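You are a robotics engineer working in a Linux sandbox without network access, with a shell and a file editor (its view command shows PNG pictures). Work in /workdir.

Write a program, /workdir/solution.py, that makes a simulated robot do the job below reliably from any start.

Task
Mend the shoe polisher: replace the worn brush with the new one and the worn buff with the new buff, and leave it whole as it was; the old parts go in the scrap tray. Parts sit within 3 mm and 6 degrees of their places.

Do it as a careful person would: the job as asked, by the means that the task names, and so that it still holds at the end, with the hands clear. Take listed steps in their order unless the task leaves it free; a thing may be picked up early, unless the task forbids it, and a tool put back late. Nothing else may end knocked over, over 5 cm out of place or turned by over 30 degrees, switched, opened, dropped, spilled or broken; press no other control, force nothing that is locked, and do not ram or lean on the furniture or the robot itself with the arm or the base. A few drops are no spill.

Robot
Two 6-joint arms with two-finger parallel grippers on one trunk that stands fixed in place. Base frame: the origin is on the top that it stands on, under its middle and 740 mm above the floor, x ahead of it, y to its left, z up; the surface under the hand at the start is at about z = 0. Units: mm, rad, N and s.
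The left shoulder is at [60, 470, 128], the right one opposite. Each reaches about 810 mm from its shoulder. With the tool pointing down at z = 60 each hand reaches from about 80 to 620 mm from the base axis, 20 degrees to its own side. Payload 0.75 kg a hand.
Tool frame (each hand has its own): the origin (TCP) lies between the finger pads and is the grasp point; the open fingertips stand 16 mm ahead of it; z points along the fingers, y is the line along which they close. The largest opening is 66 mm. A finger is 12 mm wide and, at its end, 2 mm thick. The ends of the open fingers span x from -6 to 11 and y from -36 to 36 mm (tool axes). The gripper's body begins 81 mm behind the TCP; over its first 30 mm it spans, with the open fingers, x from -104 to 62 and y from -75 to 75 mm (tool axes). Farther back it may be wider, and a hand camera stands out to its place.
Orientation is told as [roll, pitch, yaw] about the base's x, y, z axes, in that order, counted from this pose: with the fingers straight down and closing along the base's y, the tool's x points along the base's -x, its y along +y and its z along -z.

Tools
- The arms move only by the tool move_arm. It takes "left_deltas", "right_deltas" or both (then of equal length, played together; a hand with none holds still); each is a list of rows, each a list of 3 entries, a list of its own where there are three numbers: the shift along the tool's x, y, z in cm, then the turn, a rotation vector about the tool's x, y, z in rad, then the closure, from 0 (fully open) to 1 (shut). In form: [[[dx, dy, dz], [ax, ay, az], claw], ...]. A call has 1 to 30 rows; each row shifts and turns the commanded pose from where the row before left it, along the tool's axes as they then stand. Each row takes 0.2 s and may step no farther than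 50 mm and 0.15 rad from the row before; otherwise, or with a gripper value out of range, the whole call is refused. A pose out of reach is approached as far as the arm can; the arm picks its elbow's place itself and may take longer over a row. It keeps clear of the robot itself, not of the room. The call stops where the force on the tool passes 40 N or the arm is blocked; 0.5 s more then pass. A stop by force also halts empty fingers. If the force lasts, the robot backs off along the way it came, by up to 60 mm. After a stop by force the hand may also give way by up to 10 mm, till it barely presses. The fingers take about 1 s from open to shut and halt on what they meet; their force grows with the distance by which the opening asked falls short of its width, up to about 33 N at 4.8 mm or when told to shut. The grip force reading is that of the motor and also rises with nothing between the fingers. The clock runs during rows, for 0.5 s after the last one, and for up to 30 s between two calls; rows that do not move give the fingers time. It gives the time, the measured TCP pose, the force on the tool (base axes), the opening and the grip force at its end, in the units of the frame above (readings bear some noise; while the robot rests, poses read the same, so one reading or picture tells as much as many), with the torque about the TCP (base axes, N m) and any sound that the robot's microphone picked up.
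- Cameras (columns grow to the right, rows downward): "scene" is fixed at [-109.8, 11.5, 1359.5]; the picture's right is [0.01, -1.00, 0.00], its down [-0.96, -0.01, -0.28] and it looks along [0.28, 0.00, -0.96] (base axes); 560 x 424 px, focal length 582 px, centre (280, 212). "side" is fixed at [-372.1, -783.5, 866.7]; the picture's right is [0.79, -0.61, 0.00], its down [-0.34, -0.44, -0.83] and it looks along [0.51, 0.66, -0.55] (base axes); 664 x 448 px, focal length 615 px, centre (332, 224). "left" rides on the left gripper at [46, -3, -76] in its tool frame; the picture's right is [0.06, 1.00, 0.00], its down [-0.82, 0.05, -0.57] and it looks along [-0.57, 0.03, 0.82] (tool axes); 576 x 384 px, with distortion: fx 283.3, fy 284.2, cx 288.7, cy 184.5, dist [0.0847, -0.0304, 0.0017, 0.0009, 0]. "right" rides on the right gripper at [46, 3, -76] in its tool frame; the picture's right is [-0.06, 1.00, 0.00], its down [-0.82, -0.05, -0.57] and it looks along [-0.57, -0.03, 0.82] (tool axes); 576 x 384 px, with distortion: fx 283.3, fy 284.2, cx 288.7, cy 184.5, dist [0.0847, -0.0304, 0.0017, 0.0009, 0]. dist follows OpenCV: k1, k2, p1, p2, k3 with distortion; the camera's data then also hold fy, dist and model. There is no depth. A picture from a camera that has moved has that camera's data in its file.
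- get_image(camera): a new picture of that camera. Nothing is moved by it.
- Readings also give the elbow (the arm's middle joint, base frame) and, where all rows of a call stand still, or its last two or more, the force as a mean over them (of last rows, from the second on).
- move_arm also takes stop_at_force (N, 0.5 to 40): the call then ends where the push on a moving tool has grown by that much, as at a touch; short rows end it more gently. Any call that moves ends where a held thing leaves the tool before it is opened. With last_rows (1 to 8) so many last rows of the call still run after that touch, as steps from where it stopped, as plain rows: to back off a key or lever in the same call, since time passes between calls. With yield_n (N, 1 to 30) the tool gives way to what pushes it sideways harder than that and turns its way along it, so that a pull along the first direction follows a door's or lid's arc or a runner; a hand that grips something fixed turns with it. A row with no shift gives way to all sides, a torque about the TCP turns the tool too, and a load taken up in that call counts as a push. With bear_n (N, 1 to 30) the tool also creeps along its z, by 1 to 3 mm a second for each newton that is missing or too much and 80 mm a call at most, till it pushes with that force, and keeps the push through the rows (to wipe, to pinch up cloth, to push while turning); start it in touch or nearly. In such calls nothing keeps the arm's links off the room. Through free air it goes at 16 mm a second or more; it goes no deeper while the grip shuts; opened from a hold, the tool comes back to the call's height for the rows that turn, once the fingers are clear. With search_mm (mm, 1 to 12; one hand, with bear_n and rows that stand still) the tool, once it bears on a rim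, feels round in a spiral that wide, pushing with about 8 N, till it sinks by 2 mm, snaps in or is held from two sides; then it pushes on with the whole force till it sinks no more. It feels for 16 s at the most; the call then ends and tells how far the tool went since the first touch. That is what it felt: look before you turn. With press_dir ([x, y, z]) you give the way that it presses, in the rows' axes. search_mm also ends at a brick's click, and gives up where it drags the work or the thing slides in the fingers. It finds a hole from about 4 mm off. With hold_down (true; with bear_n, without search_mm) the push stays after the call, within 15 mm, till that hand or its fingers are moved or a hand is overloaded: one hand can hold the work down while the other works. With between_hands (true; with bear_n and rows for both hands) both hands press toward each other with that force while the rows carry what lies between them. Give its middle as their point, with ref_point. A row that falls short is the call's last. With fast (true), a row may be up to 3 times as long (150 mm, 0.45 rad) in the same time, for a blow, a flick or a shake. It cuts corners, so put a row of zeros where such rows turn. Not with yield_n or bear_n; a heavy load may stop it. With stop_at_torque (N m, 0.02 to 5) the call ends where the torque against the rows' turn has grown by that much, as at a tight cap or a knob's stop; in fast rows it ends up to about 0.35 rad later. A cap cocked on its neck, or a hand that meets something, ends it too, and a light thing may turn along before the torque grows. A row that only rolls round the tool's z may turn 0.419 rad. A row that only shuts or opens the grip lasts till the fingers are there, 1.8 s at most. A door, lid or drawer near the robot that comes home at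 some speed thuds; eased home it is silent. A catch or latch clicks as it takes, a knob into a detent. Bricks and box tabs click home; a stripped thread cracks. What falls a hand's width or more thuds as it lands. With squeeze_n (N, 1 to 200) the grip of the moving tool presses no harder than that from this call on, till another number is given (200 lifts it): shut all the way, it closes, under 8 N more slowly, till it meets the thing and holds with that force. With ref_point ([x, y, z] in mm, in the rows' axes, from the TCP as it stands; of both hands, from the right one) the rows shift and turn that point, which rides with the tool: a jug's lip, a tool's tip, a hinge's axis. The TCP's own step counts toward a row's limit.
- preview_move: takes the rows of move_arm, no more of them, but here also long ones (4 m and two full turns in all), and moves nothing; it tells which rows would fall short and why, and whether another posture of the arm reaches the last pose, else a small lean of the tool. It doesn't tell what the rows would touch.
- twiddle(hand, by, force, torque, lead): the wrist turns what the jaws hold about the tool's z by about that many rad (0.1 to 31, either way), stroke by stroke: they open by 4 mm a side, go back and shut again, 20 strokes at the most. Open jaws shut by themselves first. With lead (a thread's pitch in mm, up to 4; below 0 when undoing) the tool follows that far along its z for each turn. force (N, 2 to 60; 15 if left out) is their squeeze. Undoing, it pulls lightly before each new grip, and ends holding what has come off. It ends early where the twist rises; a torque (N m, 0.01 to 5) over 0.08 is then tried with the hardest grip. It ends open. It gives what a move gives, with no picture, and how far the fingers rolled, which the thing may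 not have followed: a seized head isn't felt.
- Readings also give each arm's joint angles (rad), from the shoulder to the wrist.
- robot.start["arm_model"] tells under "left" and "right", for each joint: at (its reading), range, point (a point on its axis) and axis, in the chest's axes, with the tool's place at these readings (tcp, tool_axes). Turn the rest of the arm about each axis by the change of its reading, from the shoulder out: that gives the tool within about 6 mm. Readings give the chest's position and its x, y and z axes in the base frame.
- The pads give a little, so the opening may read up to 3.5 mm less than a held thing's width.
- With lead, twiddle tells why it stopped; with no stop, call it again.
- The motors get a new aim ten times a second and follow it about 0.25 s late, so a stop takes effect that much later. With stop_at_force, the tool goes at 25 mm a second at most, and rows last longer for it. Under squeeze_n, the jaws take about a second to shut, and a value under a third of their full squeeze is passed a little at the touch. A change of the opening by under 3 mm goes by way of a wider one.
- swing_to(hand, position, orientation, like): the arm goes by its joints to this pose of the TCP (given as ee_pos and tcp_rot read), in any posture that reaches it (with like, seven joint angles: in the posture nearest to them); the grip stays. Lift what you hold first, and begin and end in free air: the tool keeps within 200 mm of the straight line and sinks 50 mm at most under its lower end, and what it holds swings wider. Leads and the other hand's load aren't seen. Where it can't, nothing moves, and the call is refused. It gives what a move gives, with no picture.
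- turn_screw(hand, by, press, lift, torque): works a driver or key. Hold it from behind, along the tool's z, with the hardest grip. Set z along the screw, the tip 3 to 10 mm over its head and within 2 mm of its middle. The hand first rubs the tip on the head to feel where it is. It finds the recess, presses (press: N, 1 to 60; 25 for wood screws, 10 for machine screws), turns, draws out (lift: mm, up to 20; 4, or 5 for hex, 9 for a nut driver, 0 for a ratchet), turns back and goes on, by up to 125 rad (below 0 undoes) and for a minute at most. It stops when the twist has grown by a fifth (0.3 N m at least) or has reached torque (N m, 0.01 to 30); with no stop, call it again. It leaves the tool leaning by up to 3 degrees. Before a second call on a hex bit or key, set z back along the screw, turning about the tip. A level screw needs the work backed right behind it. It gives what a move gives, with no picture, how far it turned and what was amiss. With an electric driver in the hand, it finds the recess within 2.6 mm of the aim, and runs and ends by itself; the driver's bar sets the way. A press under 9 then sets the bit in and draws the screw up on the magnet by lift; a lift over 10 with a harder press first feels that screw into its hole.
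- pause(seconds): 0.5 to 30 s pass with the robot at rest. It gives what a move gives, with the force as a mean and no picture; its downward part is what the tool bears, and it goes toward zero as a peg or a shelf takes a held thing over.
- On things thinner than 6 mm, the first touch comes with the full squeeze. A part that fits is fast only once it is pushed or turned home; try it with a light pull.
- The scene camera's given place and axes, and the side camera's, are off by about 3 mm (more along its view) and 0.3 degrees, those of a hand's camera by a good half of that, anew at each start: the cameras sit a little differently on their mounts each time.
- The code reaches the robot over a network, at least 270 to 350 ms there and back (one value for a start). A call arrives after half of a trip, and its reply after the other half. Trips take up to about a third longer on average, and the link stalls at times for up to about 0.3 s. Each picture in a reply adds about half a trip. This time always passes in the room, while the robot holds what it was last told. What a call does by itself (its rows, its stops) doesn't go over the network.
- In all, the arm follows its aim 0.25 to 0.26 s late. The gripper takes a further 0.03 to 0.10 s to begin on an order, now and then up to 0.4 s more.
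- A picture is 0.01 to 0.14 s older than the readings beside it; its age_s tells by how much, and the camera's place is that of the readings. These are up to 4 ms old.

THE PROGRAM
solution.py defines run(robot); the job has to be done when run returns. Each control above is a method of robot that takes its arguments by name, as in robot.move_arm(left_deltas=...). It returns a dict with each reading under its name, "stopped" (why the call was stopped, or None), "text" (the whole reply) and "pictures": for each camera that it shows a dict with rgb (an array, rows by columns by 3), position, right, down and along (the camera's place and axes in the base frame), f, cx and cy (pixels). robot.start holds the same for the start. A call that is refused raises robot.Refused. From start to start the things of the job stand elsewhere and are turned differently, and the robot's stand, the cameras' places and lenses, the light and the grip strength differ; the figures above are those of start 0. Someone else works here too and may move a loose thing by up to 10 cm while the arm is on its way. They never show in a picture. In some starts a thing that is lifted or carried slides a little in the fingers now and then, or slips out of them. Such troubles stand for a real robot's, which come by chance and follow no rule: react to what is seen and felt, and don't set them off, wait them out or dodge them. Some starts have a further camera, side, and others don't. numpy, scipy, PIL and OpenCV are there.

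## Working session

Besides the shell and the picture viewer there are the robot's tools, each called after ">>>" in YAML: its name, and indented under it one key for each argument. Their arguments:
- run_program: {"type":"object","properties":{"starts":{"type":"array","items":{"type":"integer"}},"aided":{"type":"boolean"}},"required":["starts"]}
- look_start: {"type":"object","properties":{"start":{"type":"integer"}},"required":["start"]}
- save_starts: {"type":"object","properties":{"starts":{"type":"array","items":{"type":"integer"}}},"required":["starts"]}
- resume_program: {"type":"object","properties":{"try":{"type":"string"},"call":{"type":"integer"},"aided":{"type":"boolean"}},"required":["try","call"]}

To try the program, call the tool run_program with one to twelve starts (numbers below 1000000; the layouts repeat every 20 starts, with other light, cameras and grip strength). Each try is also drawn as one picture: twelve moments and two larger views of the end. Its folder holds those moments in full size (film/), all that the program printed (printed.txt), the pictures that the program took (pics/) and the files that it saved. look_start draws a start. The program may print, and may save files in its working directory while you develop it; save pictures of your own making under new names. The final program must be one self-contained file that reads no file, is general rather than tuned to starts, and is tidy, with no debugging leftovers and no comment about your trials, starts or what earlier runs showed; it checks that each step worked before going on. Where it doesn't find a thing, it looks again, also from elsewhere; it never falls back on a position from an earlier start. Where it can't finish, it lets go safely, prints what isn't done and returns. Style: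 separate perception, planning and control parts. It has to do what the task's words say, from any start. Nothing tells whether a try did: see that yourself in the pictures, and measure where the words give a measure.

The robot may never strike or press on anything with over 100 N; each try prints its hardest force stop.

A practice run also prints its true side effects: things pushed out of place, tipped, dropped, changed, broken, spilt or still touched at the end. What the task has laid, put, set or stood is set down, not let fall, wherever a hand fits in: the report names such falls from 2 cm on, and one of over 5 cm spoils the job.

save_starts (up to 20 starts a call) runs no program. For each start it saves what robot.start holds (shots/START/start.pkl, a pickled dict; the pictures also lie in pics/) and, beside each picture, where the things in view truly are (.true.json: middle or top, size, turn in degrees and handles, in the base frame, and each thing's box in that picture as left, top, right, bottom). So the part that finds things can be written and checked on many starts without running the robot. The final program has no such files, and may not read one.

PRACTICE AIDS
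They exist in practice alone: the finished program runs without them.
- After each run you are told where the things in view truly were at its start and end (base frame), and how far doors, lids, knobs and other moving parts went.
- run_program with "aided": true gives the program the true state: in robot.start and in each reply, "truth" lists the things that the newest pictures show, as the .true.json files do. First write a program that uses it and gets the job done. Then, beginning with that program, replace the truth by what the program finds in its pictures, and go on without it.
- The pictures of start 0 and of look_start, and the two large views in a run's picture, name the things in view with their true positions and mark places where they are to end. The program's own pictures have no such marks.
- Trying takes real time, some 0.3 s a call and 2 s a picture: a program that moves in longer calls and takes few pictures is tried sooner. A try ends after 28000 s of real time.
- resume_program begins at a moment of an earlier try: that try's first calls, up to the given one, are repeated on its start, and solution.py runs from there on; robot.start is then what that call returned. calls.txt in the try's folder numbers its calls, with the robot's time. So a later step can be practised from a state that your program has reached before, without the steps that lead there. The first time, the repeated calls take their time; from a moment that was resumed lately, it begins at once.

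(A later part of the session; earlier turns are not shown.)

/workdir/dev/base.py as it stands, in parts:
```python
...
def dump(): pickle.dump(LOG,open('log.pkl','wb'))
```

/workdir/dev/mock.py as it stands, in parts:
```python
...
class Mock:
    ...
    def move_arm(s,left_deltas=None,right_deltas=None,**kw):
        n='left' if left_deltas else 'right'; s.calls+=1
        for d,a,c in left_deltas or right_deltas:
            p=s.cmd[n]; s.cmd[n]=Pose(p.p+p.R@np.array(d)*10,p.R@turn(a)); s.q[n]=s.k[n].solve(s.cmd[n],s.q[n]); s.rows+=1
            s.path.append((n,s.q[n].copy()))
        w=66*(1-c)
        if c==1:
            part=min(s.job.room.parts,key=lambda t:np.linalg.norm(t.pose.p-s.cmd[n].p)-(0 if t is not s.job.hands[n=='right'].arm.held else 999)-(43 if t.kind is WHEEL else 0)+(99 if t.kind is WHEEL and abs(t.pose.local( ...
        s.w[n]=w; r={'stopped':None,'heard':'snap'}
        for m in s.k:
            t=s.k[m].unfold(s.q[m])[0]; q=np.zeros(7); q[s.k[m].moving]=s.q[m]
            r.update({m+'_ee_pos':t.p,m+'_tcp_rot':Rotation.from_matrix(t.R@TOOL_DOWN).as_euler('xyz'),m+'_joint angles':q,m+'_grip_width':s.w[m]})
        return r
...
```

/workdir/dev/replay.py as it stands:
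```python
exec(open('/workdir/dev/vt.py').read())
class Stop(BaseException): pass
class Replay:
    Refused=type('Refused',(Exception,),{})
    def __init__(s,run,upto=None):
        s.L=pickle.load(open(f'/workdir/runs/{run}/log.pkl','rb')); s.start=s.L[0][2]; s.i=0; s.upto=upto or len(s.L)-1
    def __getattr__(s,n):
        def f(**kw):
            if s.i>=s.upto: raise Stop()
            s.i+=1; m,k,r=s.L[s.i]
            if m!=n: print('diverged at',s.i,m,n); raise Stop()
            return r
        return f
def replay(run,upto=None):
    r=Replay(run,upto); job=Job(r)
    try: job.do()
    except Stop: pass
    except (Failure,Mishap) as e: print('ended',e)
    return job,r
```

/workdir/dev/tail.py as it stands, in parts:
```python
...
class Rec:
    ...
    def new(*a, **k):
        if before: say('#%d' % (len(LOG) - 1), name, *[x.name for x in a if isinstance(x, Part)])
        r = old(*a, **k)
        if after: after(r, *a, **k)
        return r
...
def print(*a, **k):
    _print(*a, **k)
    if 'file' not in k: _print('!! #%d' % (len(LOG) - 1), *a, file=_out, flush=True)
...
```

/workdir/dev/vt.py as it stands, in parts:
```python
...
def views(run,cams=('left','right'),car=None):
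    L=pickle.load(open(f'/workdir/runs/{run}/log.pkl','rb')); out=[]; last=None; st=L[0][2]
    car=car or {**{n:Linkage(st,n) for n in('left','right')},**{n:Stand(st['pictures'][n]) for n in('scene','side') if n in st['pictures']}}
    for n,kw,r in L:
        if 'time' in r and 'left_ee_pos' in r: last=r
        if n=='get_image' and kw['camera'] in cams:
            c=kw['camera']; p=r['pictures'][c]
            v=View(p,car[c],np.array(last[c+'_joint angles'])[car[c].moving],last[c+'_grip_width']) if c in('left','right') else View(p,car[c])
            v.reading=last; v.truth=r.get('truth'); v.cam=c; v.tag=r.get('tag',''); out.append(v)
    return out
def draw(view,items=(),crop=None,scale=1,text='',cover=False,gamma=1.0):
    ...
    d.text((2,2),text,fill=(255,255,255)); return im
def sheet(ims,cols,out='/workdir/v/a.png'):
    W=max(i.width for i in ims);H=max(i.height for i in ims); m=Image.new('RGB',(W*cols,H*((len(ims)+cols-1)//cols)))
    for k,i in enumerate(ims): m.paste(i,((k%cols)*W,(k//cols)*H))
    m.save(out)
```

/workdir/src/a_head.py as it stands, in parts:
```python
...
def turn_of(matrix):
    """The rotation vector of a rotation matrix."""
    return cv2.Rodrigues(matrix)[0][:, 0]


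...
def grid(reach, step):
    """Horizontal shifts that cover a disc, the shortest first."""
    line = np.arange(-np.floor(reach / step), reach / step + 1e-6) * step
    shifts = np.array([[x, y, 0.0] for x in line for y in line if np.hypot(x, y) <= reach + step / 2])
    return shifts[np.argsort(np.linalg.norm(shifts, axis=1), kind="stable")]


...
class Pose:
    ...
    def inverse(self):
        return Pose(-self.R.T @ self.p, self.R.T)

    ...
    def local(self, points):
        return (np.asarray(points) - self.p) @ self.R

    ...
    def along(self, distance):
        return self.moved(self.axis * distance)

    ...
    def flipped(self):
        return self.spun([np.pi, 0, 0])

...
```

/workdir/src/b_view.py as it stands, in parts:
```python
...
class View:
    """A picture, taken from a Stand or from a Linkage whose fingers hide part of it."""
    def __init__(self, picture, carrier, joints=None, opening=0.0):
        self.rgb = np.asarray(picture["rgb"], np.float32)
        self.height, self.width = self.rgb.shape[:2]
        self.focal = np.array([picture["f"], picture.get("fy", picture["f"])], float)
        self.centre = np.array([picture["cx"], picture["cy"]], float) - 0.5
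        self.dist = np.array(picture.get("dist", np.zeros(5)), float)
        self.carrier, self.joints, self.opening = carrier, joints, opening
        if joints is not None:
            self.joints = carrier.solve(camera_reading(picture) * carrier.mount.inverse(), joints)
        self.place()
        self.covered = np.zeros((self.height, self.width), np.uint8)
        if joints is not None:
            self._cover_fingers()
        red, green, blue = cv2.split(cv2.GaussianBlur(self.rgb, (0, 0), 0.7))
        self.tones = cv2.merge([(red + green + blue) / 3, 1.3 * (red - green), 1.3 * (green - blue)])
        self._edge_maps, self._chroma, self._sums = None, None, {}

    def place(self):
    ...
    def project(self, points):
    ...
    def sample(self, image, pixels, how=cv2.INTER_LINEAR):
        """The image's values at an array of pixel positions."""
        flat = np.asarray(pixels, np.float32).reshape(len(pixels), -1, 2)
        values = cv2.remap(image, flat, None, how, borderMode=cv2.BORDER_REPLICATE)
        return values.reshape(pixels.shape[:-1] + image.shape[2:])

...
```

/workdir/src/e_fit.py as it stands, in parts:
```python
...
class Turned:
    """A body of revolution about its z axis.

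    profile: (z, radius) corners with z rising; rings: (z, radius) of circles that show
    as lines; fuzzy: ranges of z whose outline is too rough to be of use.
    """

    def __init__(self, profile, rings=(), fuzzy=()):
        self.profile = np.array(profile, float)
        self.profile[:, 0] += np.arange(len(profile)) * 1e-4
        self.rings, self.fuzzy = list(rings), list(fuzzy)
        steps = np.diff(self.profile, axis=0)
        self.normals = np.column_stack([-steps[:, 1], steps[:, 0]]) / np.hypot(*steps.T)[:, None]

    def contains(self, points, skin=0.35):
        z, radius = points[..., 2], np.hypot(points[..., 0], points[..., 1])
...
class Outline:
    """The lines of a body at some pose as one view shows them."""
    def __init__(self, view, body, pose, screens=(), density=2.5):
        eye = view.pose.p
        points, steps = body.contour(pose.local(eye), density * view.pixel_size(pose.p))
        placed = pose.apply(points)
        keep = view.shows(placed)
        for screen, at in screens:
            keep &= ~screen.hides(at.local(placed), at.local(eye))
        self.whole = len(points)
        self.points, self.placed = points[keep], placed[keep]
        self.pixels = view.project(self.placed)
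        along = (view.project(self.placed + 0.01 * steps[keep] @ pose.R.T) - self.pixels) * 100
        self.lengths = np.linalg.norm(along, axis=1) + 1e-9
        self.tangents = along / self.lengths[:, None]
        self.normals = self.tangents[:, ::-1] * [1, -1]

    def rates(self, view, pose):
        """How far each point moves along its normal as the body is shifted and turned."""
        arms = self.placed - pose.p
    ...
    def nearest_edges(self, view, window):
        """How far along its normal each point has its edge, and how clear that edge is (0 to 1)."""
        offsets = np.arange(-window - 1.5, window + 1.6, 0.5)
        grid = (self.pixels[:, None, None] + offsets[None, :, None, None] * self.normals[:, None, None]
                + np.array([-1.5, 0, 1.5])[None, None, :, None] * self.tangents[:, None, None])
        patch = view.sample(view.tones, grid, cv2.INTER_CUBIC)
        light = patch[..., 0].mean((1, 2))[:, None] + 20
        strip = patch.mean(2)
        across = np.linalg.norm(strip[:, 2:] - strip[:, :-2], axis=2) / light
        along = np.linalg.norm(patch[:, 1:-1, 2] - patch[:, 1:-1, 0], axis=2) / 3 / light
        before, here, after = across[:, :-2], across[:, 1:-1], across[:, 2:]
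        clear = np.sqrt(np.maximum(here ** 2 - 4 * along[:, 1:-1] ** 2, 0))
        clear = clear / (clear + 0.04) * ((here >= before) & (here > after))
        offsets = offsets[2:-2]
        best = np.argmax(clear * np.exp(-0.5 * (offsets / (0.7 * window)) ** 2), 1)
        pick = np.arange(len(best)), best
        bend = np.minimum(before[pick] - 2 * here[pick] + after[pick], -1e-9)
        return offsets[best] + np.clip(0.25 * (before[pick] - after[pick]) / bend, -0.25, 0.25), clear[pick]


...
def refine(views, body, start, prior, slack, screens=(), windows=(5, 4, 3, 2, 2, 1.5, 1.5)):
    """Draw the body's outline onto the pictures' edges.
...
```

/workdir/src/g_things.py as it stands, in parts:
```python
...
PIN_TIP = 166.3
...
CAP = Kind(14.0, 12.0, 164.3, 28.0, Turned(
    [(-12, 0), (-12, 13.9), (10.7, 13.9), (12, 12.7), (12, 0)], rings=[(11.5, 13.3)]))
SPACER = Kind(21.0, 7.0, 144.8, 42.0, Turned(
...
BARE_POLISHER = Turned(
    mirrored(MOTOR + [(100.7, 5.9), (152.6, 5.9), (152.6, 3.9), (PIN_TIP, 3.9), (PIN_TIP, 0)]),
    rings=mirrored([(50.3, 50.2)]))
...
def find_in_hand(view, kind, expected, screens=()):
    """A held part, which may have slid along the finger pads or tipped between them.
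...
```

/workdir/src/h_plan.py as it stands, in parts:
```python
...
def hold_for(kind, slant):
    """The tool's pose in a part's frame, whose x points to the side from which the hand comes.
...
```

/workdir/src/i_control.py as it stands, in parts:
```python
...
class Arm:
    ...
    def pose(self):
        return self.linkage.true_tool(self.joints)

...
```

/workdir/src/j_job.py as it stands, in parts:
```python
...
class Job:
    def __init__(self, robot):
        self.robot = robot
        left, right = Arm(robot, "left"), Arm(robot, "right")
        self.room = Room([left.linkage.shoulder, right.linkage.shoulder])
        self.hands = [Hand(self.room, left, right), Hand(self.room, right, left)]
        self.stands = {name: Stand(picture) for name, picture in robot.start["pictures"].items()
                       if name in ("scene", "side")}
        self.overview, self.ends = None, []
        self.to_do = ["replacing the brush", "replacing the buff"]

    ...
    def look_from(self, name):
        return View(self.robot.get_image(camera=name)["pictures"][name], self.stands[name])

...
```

```bash
cd /workdir && tail -n +15 runs/014_start0/trace.txt; echo; tail -n +4 runs/014_start1/trace.txt | cut -c1-200
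```

```text
    shaft #46 fit 0.69 L414 P[232.4 190.6  95.1] a[ -1. 100.   1.] d[-0.3 -0.1 -0.6] 0.5deg
      #49 l lim 15 F [0.1, -0.2, 2.7] w 47.9 
    closed #50 brush cap w 27.1 miss [-0.1  0.4  1.2] q [ 0.8 -0.2  2.4  0.7  0.7 -1.2]
      #51 l lim 30 F [2.3, -2.3, -1.0] w 27.1 ['heard: pop']
    hand #52 fit 0.74 L328 P[230.9 210.9  94.9] a[  0. 100.  -9.] d[-0.7 -0.9 -0.9] 5.8deg
      #55 l lim 8 F [-0.5, -1.0, 2.2] w 27.1 
    set_down P[ 89.9 228.   22.4] a[ 64.  -0. -77.] miss [ 1.8 -1.2 -1.2] q [ 1.9  0.1  2.5 -0.7  1.  -0.6]
    rest #59 fit 0.71 L383 P[ 96.3 227.   12.1] a[ -2.   1. 100.] d[-2.2 -0.2  0.1] 1.3deg
#59 park brush spacer
    shaft #63 fit 0.84 L499 P[232.2 172.1  95.3] a[ -0. 100.   0.] d[-0.1 -0.3  0.5] 0.1deg
      #66 l lim 15 F [0.7, 0.6, 1.4] w 62.0 
    closed #71 brush spacer w 40.9 miss [3.  0.5 0.4] q [ 0.8 -0.2  2.3  0.6  0.7 -1.1]
      #72 l lim 30 F [2.7, -3.0, -0.4] w 40.9 
    hand #73 fit 0.76 L541 P[232.  208.2  95.8] a[ -2. 100.   0.] d[ 0.2 -0.7  0.9] 0.6deg
      #76 l lim 8 F [-0.3, 1.5, 8.8] w 40.9 
    set_down P[201.3 309.5  24.9] a[-32. -56. -77.] miss [ 1.2 -0.1  0.4] q [ 0.2 -0.   2.6  0.9  1.   0.6]
    rest #80 fit 0.77 L456 P[201.2 307.    7.5] a[  1.   1. 100.] d[-0.5  0.6  0.5] 0.5deg
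#80 make_way new brush
    way [0. 0. 0.]
#81 scrap worn brush
      #87 l lim 15 F [0.0, -0.5, 1.7] w 55.1 
    closed #91 worn brush w 33.7 miss [-0.3 -0.5 -0.9] q [1.  0.1 1.8 0.1 1.3 1.1]
      #92 l lim 30 F [2.5, -3.5, 0.7] w 33.7 
      #95 l lim 8 F [-0.9, 2.3, 6.3] w 33.7 
    set_down P[406.  103.2  85. ] a[ -0. -72. -70.] miss [ 2.2 -1.6  5.4] q [ 0.5  0.4  1.8  1.1  0.8 -0.1]
    rest #100 fit 0.76 L273 P[407.9  85.6  22.2] a[  0.   0. 100.] d[  2.2 -13.7   0.2] 0.1deg
#100 mount new brush
    figure brown #105 fit 0.78 L6206 P[401.9 326.7  62.5] a[ -5. 100.   0.] [4.7 0.2 0. ]
      #109 l lim 15 F [0.7, 0.7, 1.1] w 54.5 
    closed #114 new brush w 33.7 miss [-0.5 -1.8 -0.8] q [0.4 0.1 1.8 0.1 1.2 0.4]
    hand #117 fit 0.71 L130 P[233.3 227.2  97.7] a[  0. 100.   0.] d[ 1.8 -1.   0. ] 0.1deg
      #120 l lim 12 F [0.7, -0.4, 2.5] w 33.7 ["stopped in row 14 (left hand): the force on the tool changed by as much as was asked; the commanded pose now lies on the row's line, as far along as the tool got"]
    pushed False [-0.6 -0.1 50. ] play [ 6. 10.  6.  2.  3.  4.] bias [ 5. -3. -7.  1.  7.  5.]
    hand #122 fit 0.70 L132 P[231.6 223.6  95.9] a[  0. 100.  -1.] d[ 0.1 -0.2  0. ] 0.1deg
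      #127 l lim 12 F [-1.7, 4.9, -1.7] w 33.7 
    pushed True [ 0.7 -0.2 -0.7] play [8. 8. 8. 4. 5. 6.] bias [ 11.  -0. -15.  -7.  13.  21.]
#131 mount brush spacer
    rest #134 fit 0.07 L456 P[203.8 296.1   7.5] a[  0.   1. 100.] d[  2.7 -10.9  -0.1] 0.2deg
#134 seek brush spacer
!! #134 Not done: replacing the brush and replacing the buff, because the brush spacer is nowhere to be seen.
real 318

    survey 368 [1, 9, 9] [-0.  1. -0.  0.  1.  0.] [  3.   0.   0.  -3.  13.   4. -10. -13.  -1.  38.  32. -15.   0.  -2.  -1.  -1.   1.   0.] [ -2.  -2.   1.  -1.  -6.   1.   3.   4.   2. -10. -11. -
    polisher #40 fit 0.68 L6097 P[283.4  22.3  95.2] a[ -0. 100.  -0.] d[ 0.2 -0.   1.5] 0.1deg
    figure red #3 fit 0.98 L39738 P[456.4  22.6  15. ] a[ -0. 100.   0.] [-1.1  1.6  0. ]
    figure brown #3 fit 0.86 L6397 P[383.7 351.9  62.5] a[32. 95.  0.] [-1.4  1.9  0. ]
    figure yellow #3 fit 0.86 L5295 P[ 495.1 -279.7   62.5] a[22. 98.  0.] [-1.3  1.7  0. ]
    rim 0.66
    rim 0.32
#42 make_way new brush
    way [0. 0. 0.]
#43 park brush cap
    shaft #46 fit 0.69 L429 P[282.5 186.2  94.7] a[  0. 100.  -3.] d[-0.4 -0.5 -0.4] 1.6deg
      #51 l lim 15 F [0.5, 0.0, 2.0] w 48.0 
    closed #53 brush cap w 27.0 miss [ 0.  -0.4  0.6] q [ 0.7 -0.1  2.2  0.6  0.7 -1.3]
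      #54 l lim 30 F [3.3, -2.7, -0.7] w 27.0 ['heard: pop']
    hand #55 fit 0.65 L355 P[281.4 210.2  98.2] a[-1. 99. 11.] d[2.5 0.1 2.3] 8.4deg
      #58 l lim 8 F [0.8, -0.1, 1.8] w 27.0 ["stopped in row 7 (left hand): the force on the tool changed by as much as was asked; the commanded pose now lies on the row's line, as far along as the to
    set_down P[151.4 226.7  16.5] a[-56. -32. -77.] miss [ 1.1 -0.2  2.1] q [0.7 0.1 2.4 0.8 1.  0.7]
    rest #62 fit 0.73 L385 P[152.  224.2  12.3] a[  2.   1. 100.] d[3.8 0.1 0.3] 1.4deg
#62 park brush spacer
    shaft #65 fit 0.84 L500 P[282.5 167.9  95.3] a[ -0. 100.   0.] d[ 0.2 -0.6  0.7] 0.2deg
      #70 l lim 15 F [0.4, 0.1, 2.2] w 62.0 
    closed #71 brush spacer w 41.0 miss [ 0.1 -0.7  0.4] q [ 0.7 -0.1  2.2  0.5  0.7 -1.2]
      #72 l lim 30 F [2.5, -2.8, -0.8] w 41.0 
    hand #73 fit 0.75 L551 P[280.8 201.3  94.4] a[  0. 100.  -1.] d[ 0.   0.4 -0.2] 0.5deg
      #77 l lim 8 F [-2.0, 0.4, 4.3] w 41.0 
    set_down P[ 39.1 175.   23.8] a[ 56. -32. -77.] miss [ 0.7 -0.8 -0.2] q [ 2.1  0.1  2.4 -1.   0.9 -0.8]
    rest #81 fit 0.77 L461 P[ 44.5 171.6   7.7] a[ -1.   1. 100.] d[0.6 0.2 0.7] 0.6deg
#81 make_way new brush
    way [0. 0. 0.]
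#82 scrap worn brush
      #88 l lim 15 F [0.4, -0.2, 1.2] w 55.0 
    closed #91 worn brush w 33.5 miss [-0.9  1.2 -1. ] q [ 1.   0.2  1.7 -0.1  1.3  1. ]
      #92 l lim 30 F [2.4, -3.8, 0.3] w 33.5 
      #98 l lim 8 F [-4.3, 3.5, 3.7] w 33.5 
    set_down P[457.3  98.5  85.2] a[  0. -72. -70.] miss [0.1 0.2 2.6] q [ 0.5  0.5  1.6  0.9  0.8 -0. ]
    rest #103 fit 0.75 L280 P[455.1  89.9  22.2] a[ -0.   1. 100.] d[-1.3 -4.7  0.2] 0.3deg
#103 mount new brush
    figure brown #108 fit 0.66 L6544 P[384.1 352.   62.5] a[32. 95.  0.] [0.4 0.1 0. ]
      #112 l lim 15 F [0.3, 0.7, 1.7] w 55.0 
    closed #116 new brush w 33.6 miss [1.3 1.  0.5] q [ 0.4  0.   2.  -0.   1.1  0. ]
    hand #119 fit 0.73 L126 P[283.4 221.1  95. ] a[ -0. 100.   1.] d[-0.6  0.4  0. ] 0.2deg
      #120 l lim 12 F [-4.3, 9.8, -2.0] w 33.6 
    pushed True [-0.6  0.5  1.4] play [ 5.  8. 10.  2.  1.  5.] bias [ -4.  -1. -12.  -5.   3.  -2.]
#124 mount brush spacer
    rest #128 fit 0.85 L433 P[ 44.4 172.    8. ] a[  1.   0. 100.] d[-0.1  0.4  0.3] 1.0deg
      #131 l lim 15 F [-1.1, -0.8, 1.5] w 61.6 
    closed #132 brush spacer w 41.0 miss [0.3 0.2 0.9] q [ 2.   0.2  2.2 -0.6  1.  -0.8]
    hand #136 fit 0.74 L423 P[284.1 203.5  97.4] a[ -2. 100.  -0.] d[ 0.7  0.7 -1.1] 0.5deg
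      #141 l lim 12 F [-5.5, 11.7, 3.1] w 41.0 
    pushed True [ 0.2  0.1 -0.2] play [5. 7. 9. 4. 2. 6.] bias [ -6.  -1. -14. -14.  -1.   9.]
    shaft #145 fit 0.86 L455 P[282.3 167.6  95.6] a[ -1. 100.  -1.] d[ 0.5 -0.7  0.5] 0.7deg
#145 mount brush cap
    rest #149 fit 0.62 L399 P[150.4 224.3  12.1] a[  1.  -1. 100.] d[-1.5  0.1 -0.2] 1.4deg
      #152 l lim 15 F [-1.0, -1.0, 1.7] w 48.0 
    closed #155 brush cap w 27.4 miss [ 0.   1.6 -1.9] q [ 1.5  0.2  2.2 -0.5  1.1 -0.5]
    hand #159 fit 0.65 L343 P[280.4 209.3  95.3] a[ -0.  99. -17.] d[ 1.1  0.5 -1.1] 9.7deg
      #164 l lim 12 F [0.0, 0.2, 0.5] w 27.4 ["stopped in row 6 (left hand): the force on the tool changed by as much as was asked; the commanded pose now lies on the row's line, as far along as the t
    pushed False [-0.8  0.6 14.9] play [6. 8. 7. 5. 1. 6.] bias [ -6.   2.  -7. -10.  -2.   4.]
    hand #166 fit 0.63 L356 P[283.  212.3  99.1] a[  0.  98. -17.] d[ 2.5 -0.5  3.5] 9.6deg
      #169 l lim 12 F [0.8, -0.3, 0.4] w 27.4 ["stopped in row 4 (left hand): the force on the tool changed by as much as was asked; the commanded pose now lies on the row's line, as far along as the 
    pushed False [-0.2  1.1 19.6] play [6. 8. 8. 5. 1. 6.] bias [  3.   0.  -5. -20. -15.   8.]
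    hand #171 fit 0.63 L342 P[283.1 207.6  93.2] a[-0. 98. 19.] d[-2.1 -0.  -2.3] 10.9deg
      #176 l lim 12 F [-0.9, 0.2, 0.4] w 27.4 ["stopped in row 6 (left hand): the force on the tool changed by as much as was asked; the commanded pose now lies on the row's line, as far along as the 
    pushed False [-0.2  1.4 15.3] play [7. 7. 9. 8. 3. 9.] bias [  3.  -2.  -0.  -8. -24.  -8.]
    hand #178 fit 0.63 L342 P[283.4 208.1  93.5] a[  0. 100.  -3.] d[-0.7 -0.  -1.3] 1.5deg
      #183 l lim 12 F [1.7, -0.5, -0.6] w 27.4 ["stopped in row 7 (left hand): the force on the tool changed by as much as was asked; the commanded pose now lies on the row's line, as far along as the
    pushed False [-1.6  2.2 14.2] play [ 6.  7.  7.  3.  3. 10.] bias [  7.  -4.  -0. -12. -25.  -5.]
    hand #185 fit 0.64 L344 P[283.2 210.5  96.4] a[  1. 100.   4.] d[-0.   0.   1.6] 2.6deg
      #190 l lim 12 F [0.9, 0.7, -0.4] w 27.4 ["stopped in row 6 (left hand): the force on the tool changed by as much as was asked; the commanded pose now lies on the row's line, as far along as the 
    pushed False [-1.   1.7 15.6] play [5. 9. 7. 3. 2. 2.] bias [ 13.  -5.   2. -11. -25.  -1.]
    hand #192 fit 0.60 L330 P[283.8 203.9  95.3] a[  0. 100.   2.] d[-1.4  0.4 -4.3] 1.7deg
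      #197 l lim 12 F [-3.0, 3.6, -0.3] w 27.2 
      #198 l lim 30 F [-3.2, 3.2, -1.0] w 27.2 
      #199 l lim 30 F [-6.2, 13.3, 3.4] w 27.2 ['heard: snap']
    pushed True [-0.7  1.  -3.1] play [5. 8. 7. 1. 3. 2.] bias [ 14.  -6.   4. -10. -25.   2.]
    shaft #203 fit 0.72 L407 P[282.4 186.2  95.5] a[  0. 100.  -2.] d[ 0.4 -0.6 -0.4] 1.4deg
#205 make_way new buff
    way [0. 0. 0.]
#206 park buff cap
    shaft #209 fit 0.70 L424 P[ 284.2 -141.1   95. ] a[   0. -100.    1.] d[-0.3 -0.5 -0.8] 0.4deg
      #212 r lim 15 F [-0.1, -1.0, 2.0] w 48.0 
    closed #215 buff cap w 27.1 miss [-1.3  0.7 -0.2] q [ 0.8  0.   2.1  0.6  0.8 -1.1]
      #216 r lim 30 F [2.2, 3.3, 0.8] w 27.1 ['heard: pop']
    hand #217 fit 0.75 L357 P[ 284.3 -162.5   95.4] a[   0. -100.    1.] d[ 0.1 -0.6 -0. ] 0.5deg
      #220 r lim 8 F [-0.1, -1.1, 6.2] w 27.1 
    set_down P[ 154.9 -183.2   20.7] a[-56.  32. -77.] miss [-0.   0.5 -0.7] q [0.8 0.2 2.3 0.8 1.  0.8]
    rest #224 fit 0.73 L374 P[ 151.5 -180.4   12.5] a[  2.  -1. 100.] d[ 3.8 -1.4  0.5] 1.0deg
#224 park buff spacer
    shaft #227 fit 0.81 L489 P[ 284.  -122.4   95. ] a[   0. -100.    0.] d[-0.3 -0.4 -0. ] 0.1deg
      #230 r lim 15 F [1.0, 0.2, 2.2] w 62.0 
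    closed #234 buff spacer w 41.0 miss [ 1.  -0.  -0.2] q [ 0.8  0.   2.   0.6  0.7 -1.1]
      #235 r lim 30 F [3.7, 3.0, -1.3] w 41.0 
    hand #236 fit 0.70 L544 P[ 285.7 -157.7   96.7] a[   0. -100.   -0.] d[ 0.3 -0.5  0.4] 0.2deg
      #239 r lim 8 F [1.1, -1.2, 3.6] w 41.0 
    set_down P[ 280.3 -235.2   24.2] a[-32.  56. -77.] miss [-0.5  1.3  0.4] q [0.4 0.2 2.2 0.9 1.  0.9]
    rest #243 fit 0.79 L450 P[ 278.1 -230.9    7.7] a[  0.  -1. 100.] d[ 0.8 -0.7  0.7] 0.5deg
#243 make_way new buff
    way [0. 0. 0.]
#244 scrap worn buff
      #248 r lim 15 F [-0.1, 0.5, 1.7] w 55.0 
    closed #253 worn buff w 33.5 miss [-0.9 -0.7 -0.1] q [1.  0.3 1.5 0.  1.4 1. ]
      #254 r lim 30 F [2.5, 4.2, 0.1] w 33.5 
      #260 r lim 8 F [0.7, -0.6, 1.2] w 33.5 
    set_down P[457.2 -52.6  84.6] a[  0.  72. -70.] miss [-0.5  0.5  1.3] q [0.6 0.6 1.4 0.9 0.9 0.1]
    rest #265 fit 0.83 L279 P[453.3 -42.1  22.2] a[ -0.  -0. 100.] d[-3.1  7.3  0.2] 0.4deg
#265 mount new buff
    figure yellow #266 fit 0.70 L5828 P[ 494.2 -273.7   62.5] a[  7. 100.   0.] [-1.  6.  0.]
    figure yellow #270 fit 0.84 L6209 P[ 498.1 -279.5   62.5] a[22. 98.  0.] [3.  0.2 0. ]
      #276 r lim 15 F [-0.1, -0.5, 1.1] w 54.5 
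    closed #277 new buff w 33.7 miss [ 0.8 -0.   1.7] q [ 0.5  0.3  1.6 -0.2  1.1  0.8]
    hand #280 fit 0.58 L131 P[ 284.  -176.1   98.5] a[   0. -100.    0.] d[ 0.5  0.  -0. ] 0.1deg
      #285 r lim 12 F [2.7, 0.9, 4.6] w 33.7 ["stopped in row 15 (right hand): the force on the tool changed by as much as was asked; the commanded pose now lies on the row's line, as far along as the
    pushed False [-0.7 -0.7 50.2] play [ 6. 10.  7.  2.  1.  4.] bias [-10.   6.   0.  -4.  -6.   0.]
    hand #287 fit 0.63 L128 P[ 280.7 -175.6   93.9] a[   1. -100.   -1.] d[0.9 1.3 0. ] 0.1deg
      #292 r lim 12 F [1.6, 0.4, 3.9] w 33.7 ["stopped in row 14 (right hand): the force on the tool changed by as much as was asked; the commanded pose now lies on the row's line, as far along as the
    pushed False [-0. -0. 50.] play [ 7. 11. 10.  5.  4.  7.] bias [ -8.  11. -15. -11.   9.   8.]
    hand #294 fit 0.60 L128 P[ 282.8 -175.2   93.5] a[   1. -100.   -1.] d[-0.3 -0.   0. ] 0.0deg
      #298 r lim 12 F [-3.4, -8.4, -2.4] w 33.6 
    pushed True [-0.5  0.3  0. ] play [ 8. 13. 15.  5.  9.  9.] bias [ -9.  13. -21. -11.  16.   9.]
#302 mount buff spacer
    rest #305 fit 0.88 L407 P[ 277.7 -231.2    8. ] a[  0.  -1. 100.] d[-0.4 -0.3  0.3] 0.0deg
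      #310 r lim 15 F [1.4, 0.2, 1.6] w 61.6 
    closed #313 buff spacer w 41.6 miss [ 0.1  0.3 -0.2] q [0.5 0.2 2.1 0.6 1.  0.9]
      #315 r lim None F [-3.4, -1.9, -0.8] w 0.0 ['stopped in row 12 (right hand): the held thing left the tool; the commanded pose is now the measured one']
!! #315 Trying again: the buff spacer slipped out of the fingers.
#315 mount buff spacer
    rest #318 fit 0.15 L499 P[ 222.5 -264.6   50.8] a[-17. -52.  84.] d[ 3.8  9.4 -5.8] 0.0deg
#318 seek buff spacer
!! #318 Not done: replacing the buff, because the buff spacer is nowhere to be seen.
real 691
```

```bash
cd /workdir && cat > dev/fits.py <<'EOF'
# fits.py RUN call call ... [-s size] : zoomed overlays of the traced fits
import sys,pickle,numpy as np
from PIL import Image,ImageDraw
a=sys.argv[1:]; size=170; cols=4; sc=2.4
if '-s' in a: i=a.index('-s'); size=int(a[i+1]); sc=410/size; del a[i:i+2]
run=a[0]; L=pickle.load(open(f'/workdir/runs/{run}/log.pkl','rb')); F=pickle.load(open(f'/workdir/runs/{run}/fits.pkl','rb')); ims=[]
for c in map(int,a[1:]):
    n,kw,r=L[c]; rgb=r['pictures'][kw['camera']]['rgb']; fs=[f for f in F if f[1]==c]
    u,v=(fs[-1][4] if fs else (288,192)); x0,y0=int(u-size/2),int(v-size/2)
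    im=Image.fromarray((255*(rgb/255)**0.7).astype('uint8')).crop((x0,y0,x0+size,y0+size)).resize((int(size*sc),)*2,Image.BICUBIC); d=ImageDraw.Draw(im)
    for k,f in enumerate(fs[-3:]):
        for p in f[3]: d.point(((p[0]+.5-x0)*sc,(p[1]+.5-y0)*sc),fill=[(0,255,255),(255,0,255),(255,255,0)][k])
    d.text((2,2),'#%d '%c+' '.join('%s %.2f'%(f[0],f[2]) for f in fs[-3:]),fill=(255,255,255)); ims.append(im)
W=ims[0].width; m=Image.new('RGB',(W*min(cols,len(ims)),W*((len(ims)+cols-1)//cols)))
for k,i in enumerate(ims): m.paste(i,((k%cols)*W,(k//cols)*W))
m.save('/workdir/v/a.png')
EOF
python3 dev/fits.py 014_start1 55 217 159 166 171 178 185 192
```

```text
(no output)
```

View /workdir/v/a.png

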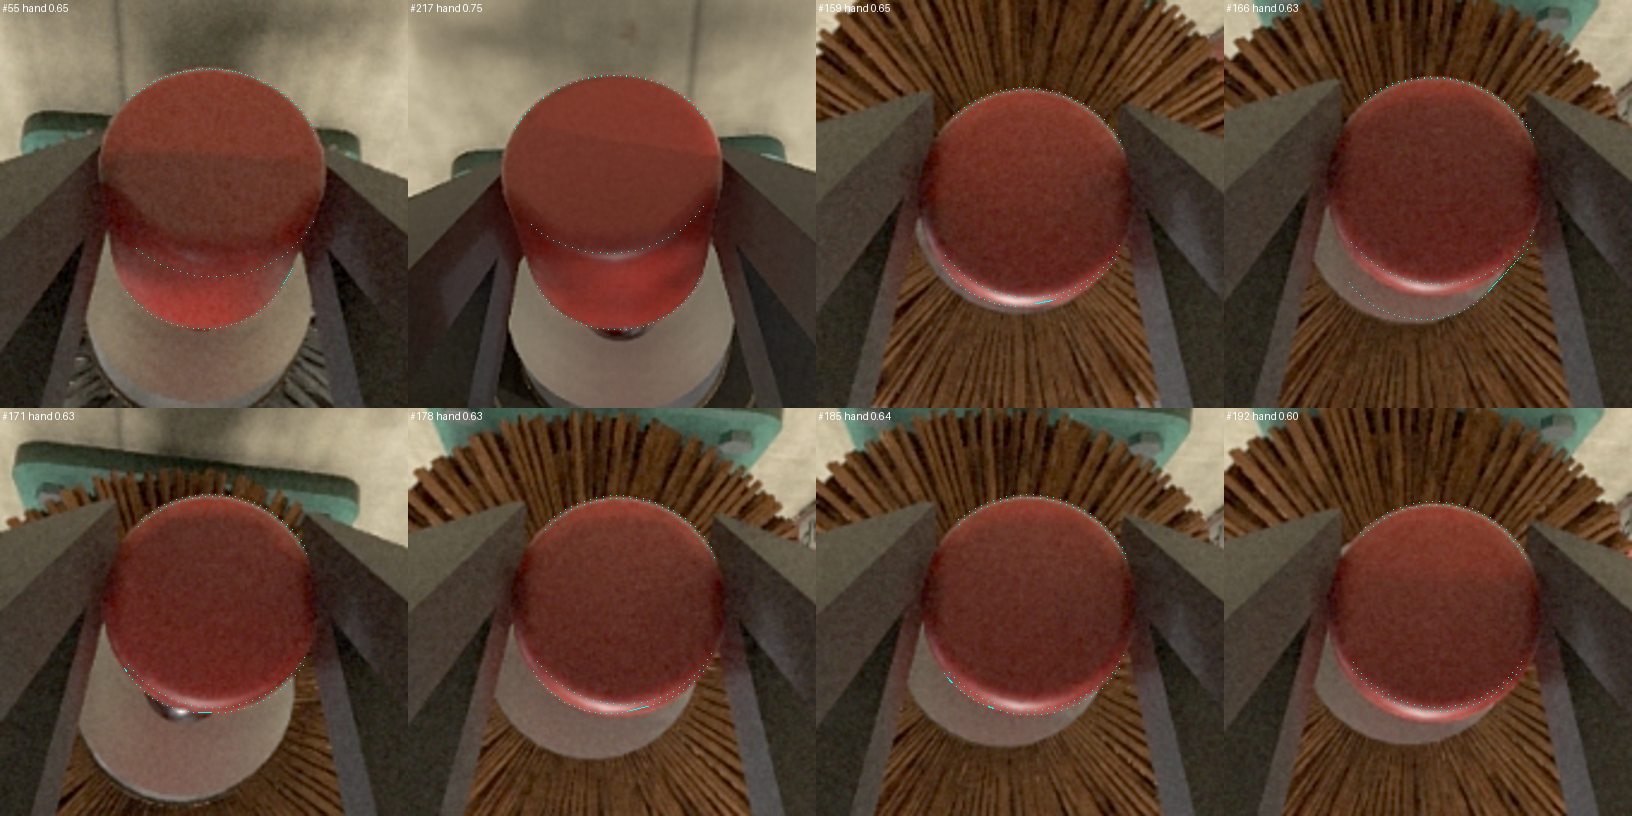

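```bash
cd /workdir && python3 dev/fits.py 014_start1 119 280 287 294 136 318 103 265 -s 200
```

```text
(no output)
```

View /workdir/v/a.png

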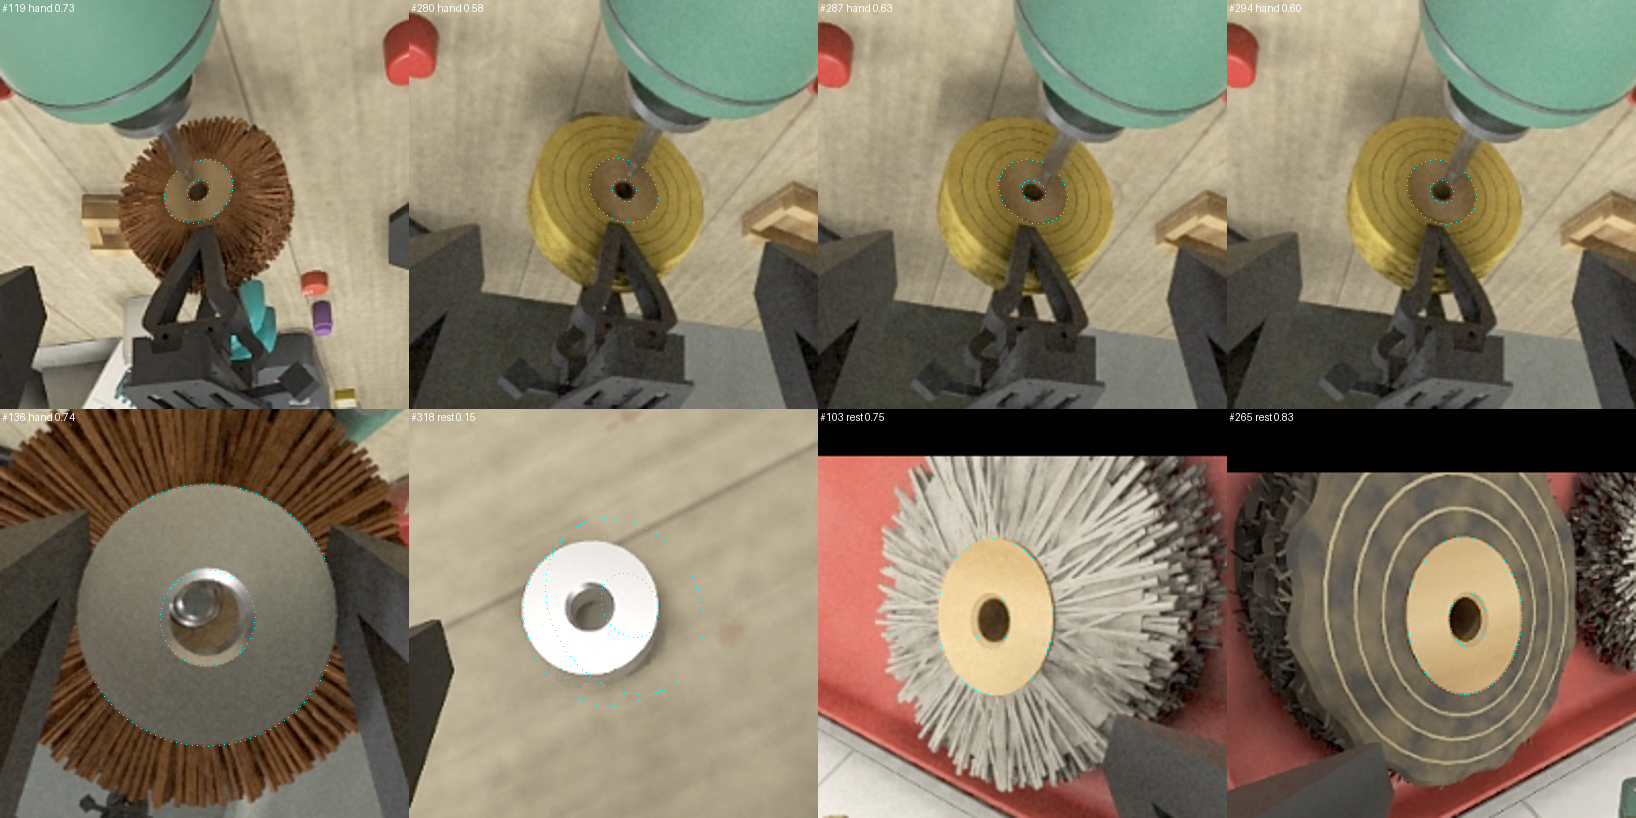

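```bash
cd /workdir && python3 - <<'EOF'
def sub(f,a,b):
    s=open('src/'+f).read(); assert s.count(a)==1,(f,a,s.count(a)); open('src/'+f,'w').write(s.replace(a,b))
# colour weighting
sub('e_fit.py','''    as lines; fuzzy: ranges of z whose outline is too rough to be of use.
    """

    def __init__(self, profile, rings=(), fuzzy=()):''','''    as lines; fuzzy: ranges of z whose outline is too rough to be of use; red: whether only
    edges with red on their inner side can belong to it.
    """

    def __init__(self, profile, rings=(), fuzzy=(), red=False):''')
sub('e_fit.py',"self.rings, self.fuzzy = list(rings), list(fuzzy)","self.rings, self.fuzzy, self.red = list(rings), list(fuzzy), red")
sub('e_fit.py',"""        self.normals = self.tangents[:, ::-1] * [1, -1]
""","""        self.normals = self.tangents[:, ::-1] * [1, -1]
        self.normals[np.sum((self.pixels - view.project(pose.p)) * self.normals, 1) < 0] *= -1
        self.red = body.red
""")
sub('e_fit.py',"""        offsets = offsets[2:-2]
""","""        offsets = offsets[2:-2]
        if self.red:
            inside, outside = (view.sample(view.redness, grid[:, 2:-2, 1] + step * self.normals[:, None])
                               for step in (-2, 2))
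            clear *= np.clip(inside / 0.5, 0, 1) * np.clip((inside - outside) / 0.3, 0.35, 1)
""")
sub('b_view.py',"""        self._edge_maps, self._chroma, self._sums = None, None, {}
""","""        self.redness = np.log((red + 6) * (blue + 6) / (green + 6) ** 2)
        self._edge_maps, self._chroma, self._sums = None, None, {}
""")
sub('g_things.py',"(12, 12.7), (12, 0)], rings=[(11.5, 13.3)]))","(12, 12.7), (12, 0)], red=True))")
EOF
cat > dev/t1.py <<'EOF'
exec(open('/workdir/dev/replay.py').read())
job,r=replay('014_start1',42)
V={}
L=r.L; last=None
for i,(n,kw,rep) in enumerate(L):
    if 'left_ee_pos' in rep: last=rep
    if n=='get_image' and kw['camera'] in('left','right'):
        c=kw['camera']; k=job.hands[c=='right'].arm.linkage
        V[i]=View(rep['pictures'][c],k,np.array(last[c+'_joint angles'])[k.moving],last[c+'_grip_width'])
pickle.dump((V,job.room.polisher),open('/workdir/v/V14.pkl','wb'))
EOF
python3 dev/t1.py
cat > dev/t2.py <<'EOF'
exec(open('/workdir/dev/replay.py').read())
V,pol=pickle.load(open('/workdir/v/V14.pkl','rb')); ims=[]
for c,sl in ((55,60),(217,60),(159,40),(166,40),(171,40),(178,40),(185,40),(192,40)):
    v=V[c]; e=v.tool*hold_for(CAP,np.radians(sl)).inverse(); f=find_in_hand(v,CAP,e)
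    print(c,round(f.score,2),e.local(f.pose.p),'mouth',e.local(f.pose.along(-12).p),np.degrees(turn_of(e.R.T@f.pose.R)))
    u,w=v.project(f.pose.p).astype(int); ims.append(draw(v,[Outline(v,CAP.body,f.pose).pixels],(u-85,w-85,u+85,w+85),2.4,str(c),gamma=0.7))
sheet(ims,4)
STUB=Turned([(95,0),(95,24),(100.7,24),(100.7,5.9),(152.6,5.9),(152.6,3.9),(PIN_TIP,3.9),(PIN_TIP,0)])
for c,e in ((119,pol),(280,pol.flipped()),(287,pol.flipped()),(294,pol.flipped())):
    v=V[c]
    for b in (STUB,BARE_POLISHER):
        f=refine([v],b,e,e,[2,2,0.3,1e-4,1e-4,1e-4],[(BARE_POLISHER,e)],(3,2,2,1.5,1.5)); print(c,round(f.score,2),round(f.length),e.local(f.pose.p))
EOF
python3 dev/t2.py
```

```text
55 0.72 [ 1.26 -1.34  0.28] mouth [  0.76  -1.37 -11.71] [-0.18  2.39  0.  ]
217 0.86 [-0.18 -0.49  1.58] mouth [ -0.57  -0.49 -10.41] [ 0.01  1.85 -0.  ]
159 0.76 [ 2.74 -1.37 -2.44] mouth [  2.67  -1.28 -14.44] [ 0.43  0.34 -0.  ]
166 0.73 [ 2.76 -1.37 -2.5 ] mouth [  2.73  -1.27 -14.5 ] [ 0.46  0.14 -0.  ]
171 0.81 [ 1.54 -1.35 -3.22] mouth [  0.32  -1.26 -15.15] [ 0.45  5.85 -0.01]
178 0.77 [ 1.55 -1.33 -3.08] mouth [  0.32  -1.24 -15.02] [ 0.43  5.86 -0.01]
185 0.76 [ 1.64 -1.33 -2.93] mouth [  0.7   -1.24 -14.9 ] [ 0.43  4.45 -0.01]
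192 0.76 [ 1.8  -1.32 -2.86] mouth [  1.01  -1.23 -14.83] [ 0.41  3.75 -0.01]
119 0.45 148 [0.52 0.17 0.01]
119 0.68 472 [ 0.64  0.15 -0.01]
280 0.51 145 [0.13 0.33 0.01]
280 0.68 482 [ 0.43  0.25 -0.02]
287 0.52 142 [0.39 0.38 0.02]
287 0.69 489 [ 0.64  0.22 -0.03]
294 0.53 146 [0.37 0.5  0.02]
294 0.69 485 [ 0.61  0.32 -0.02]
```

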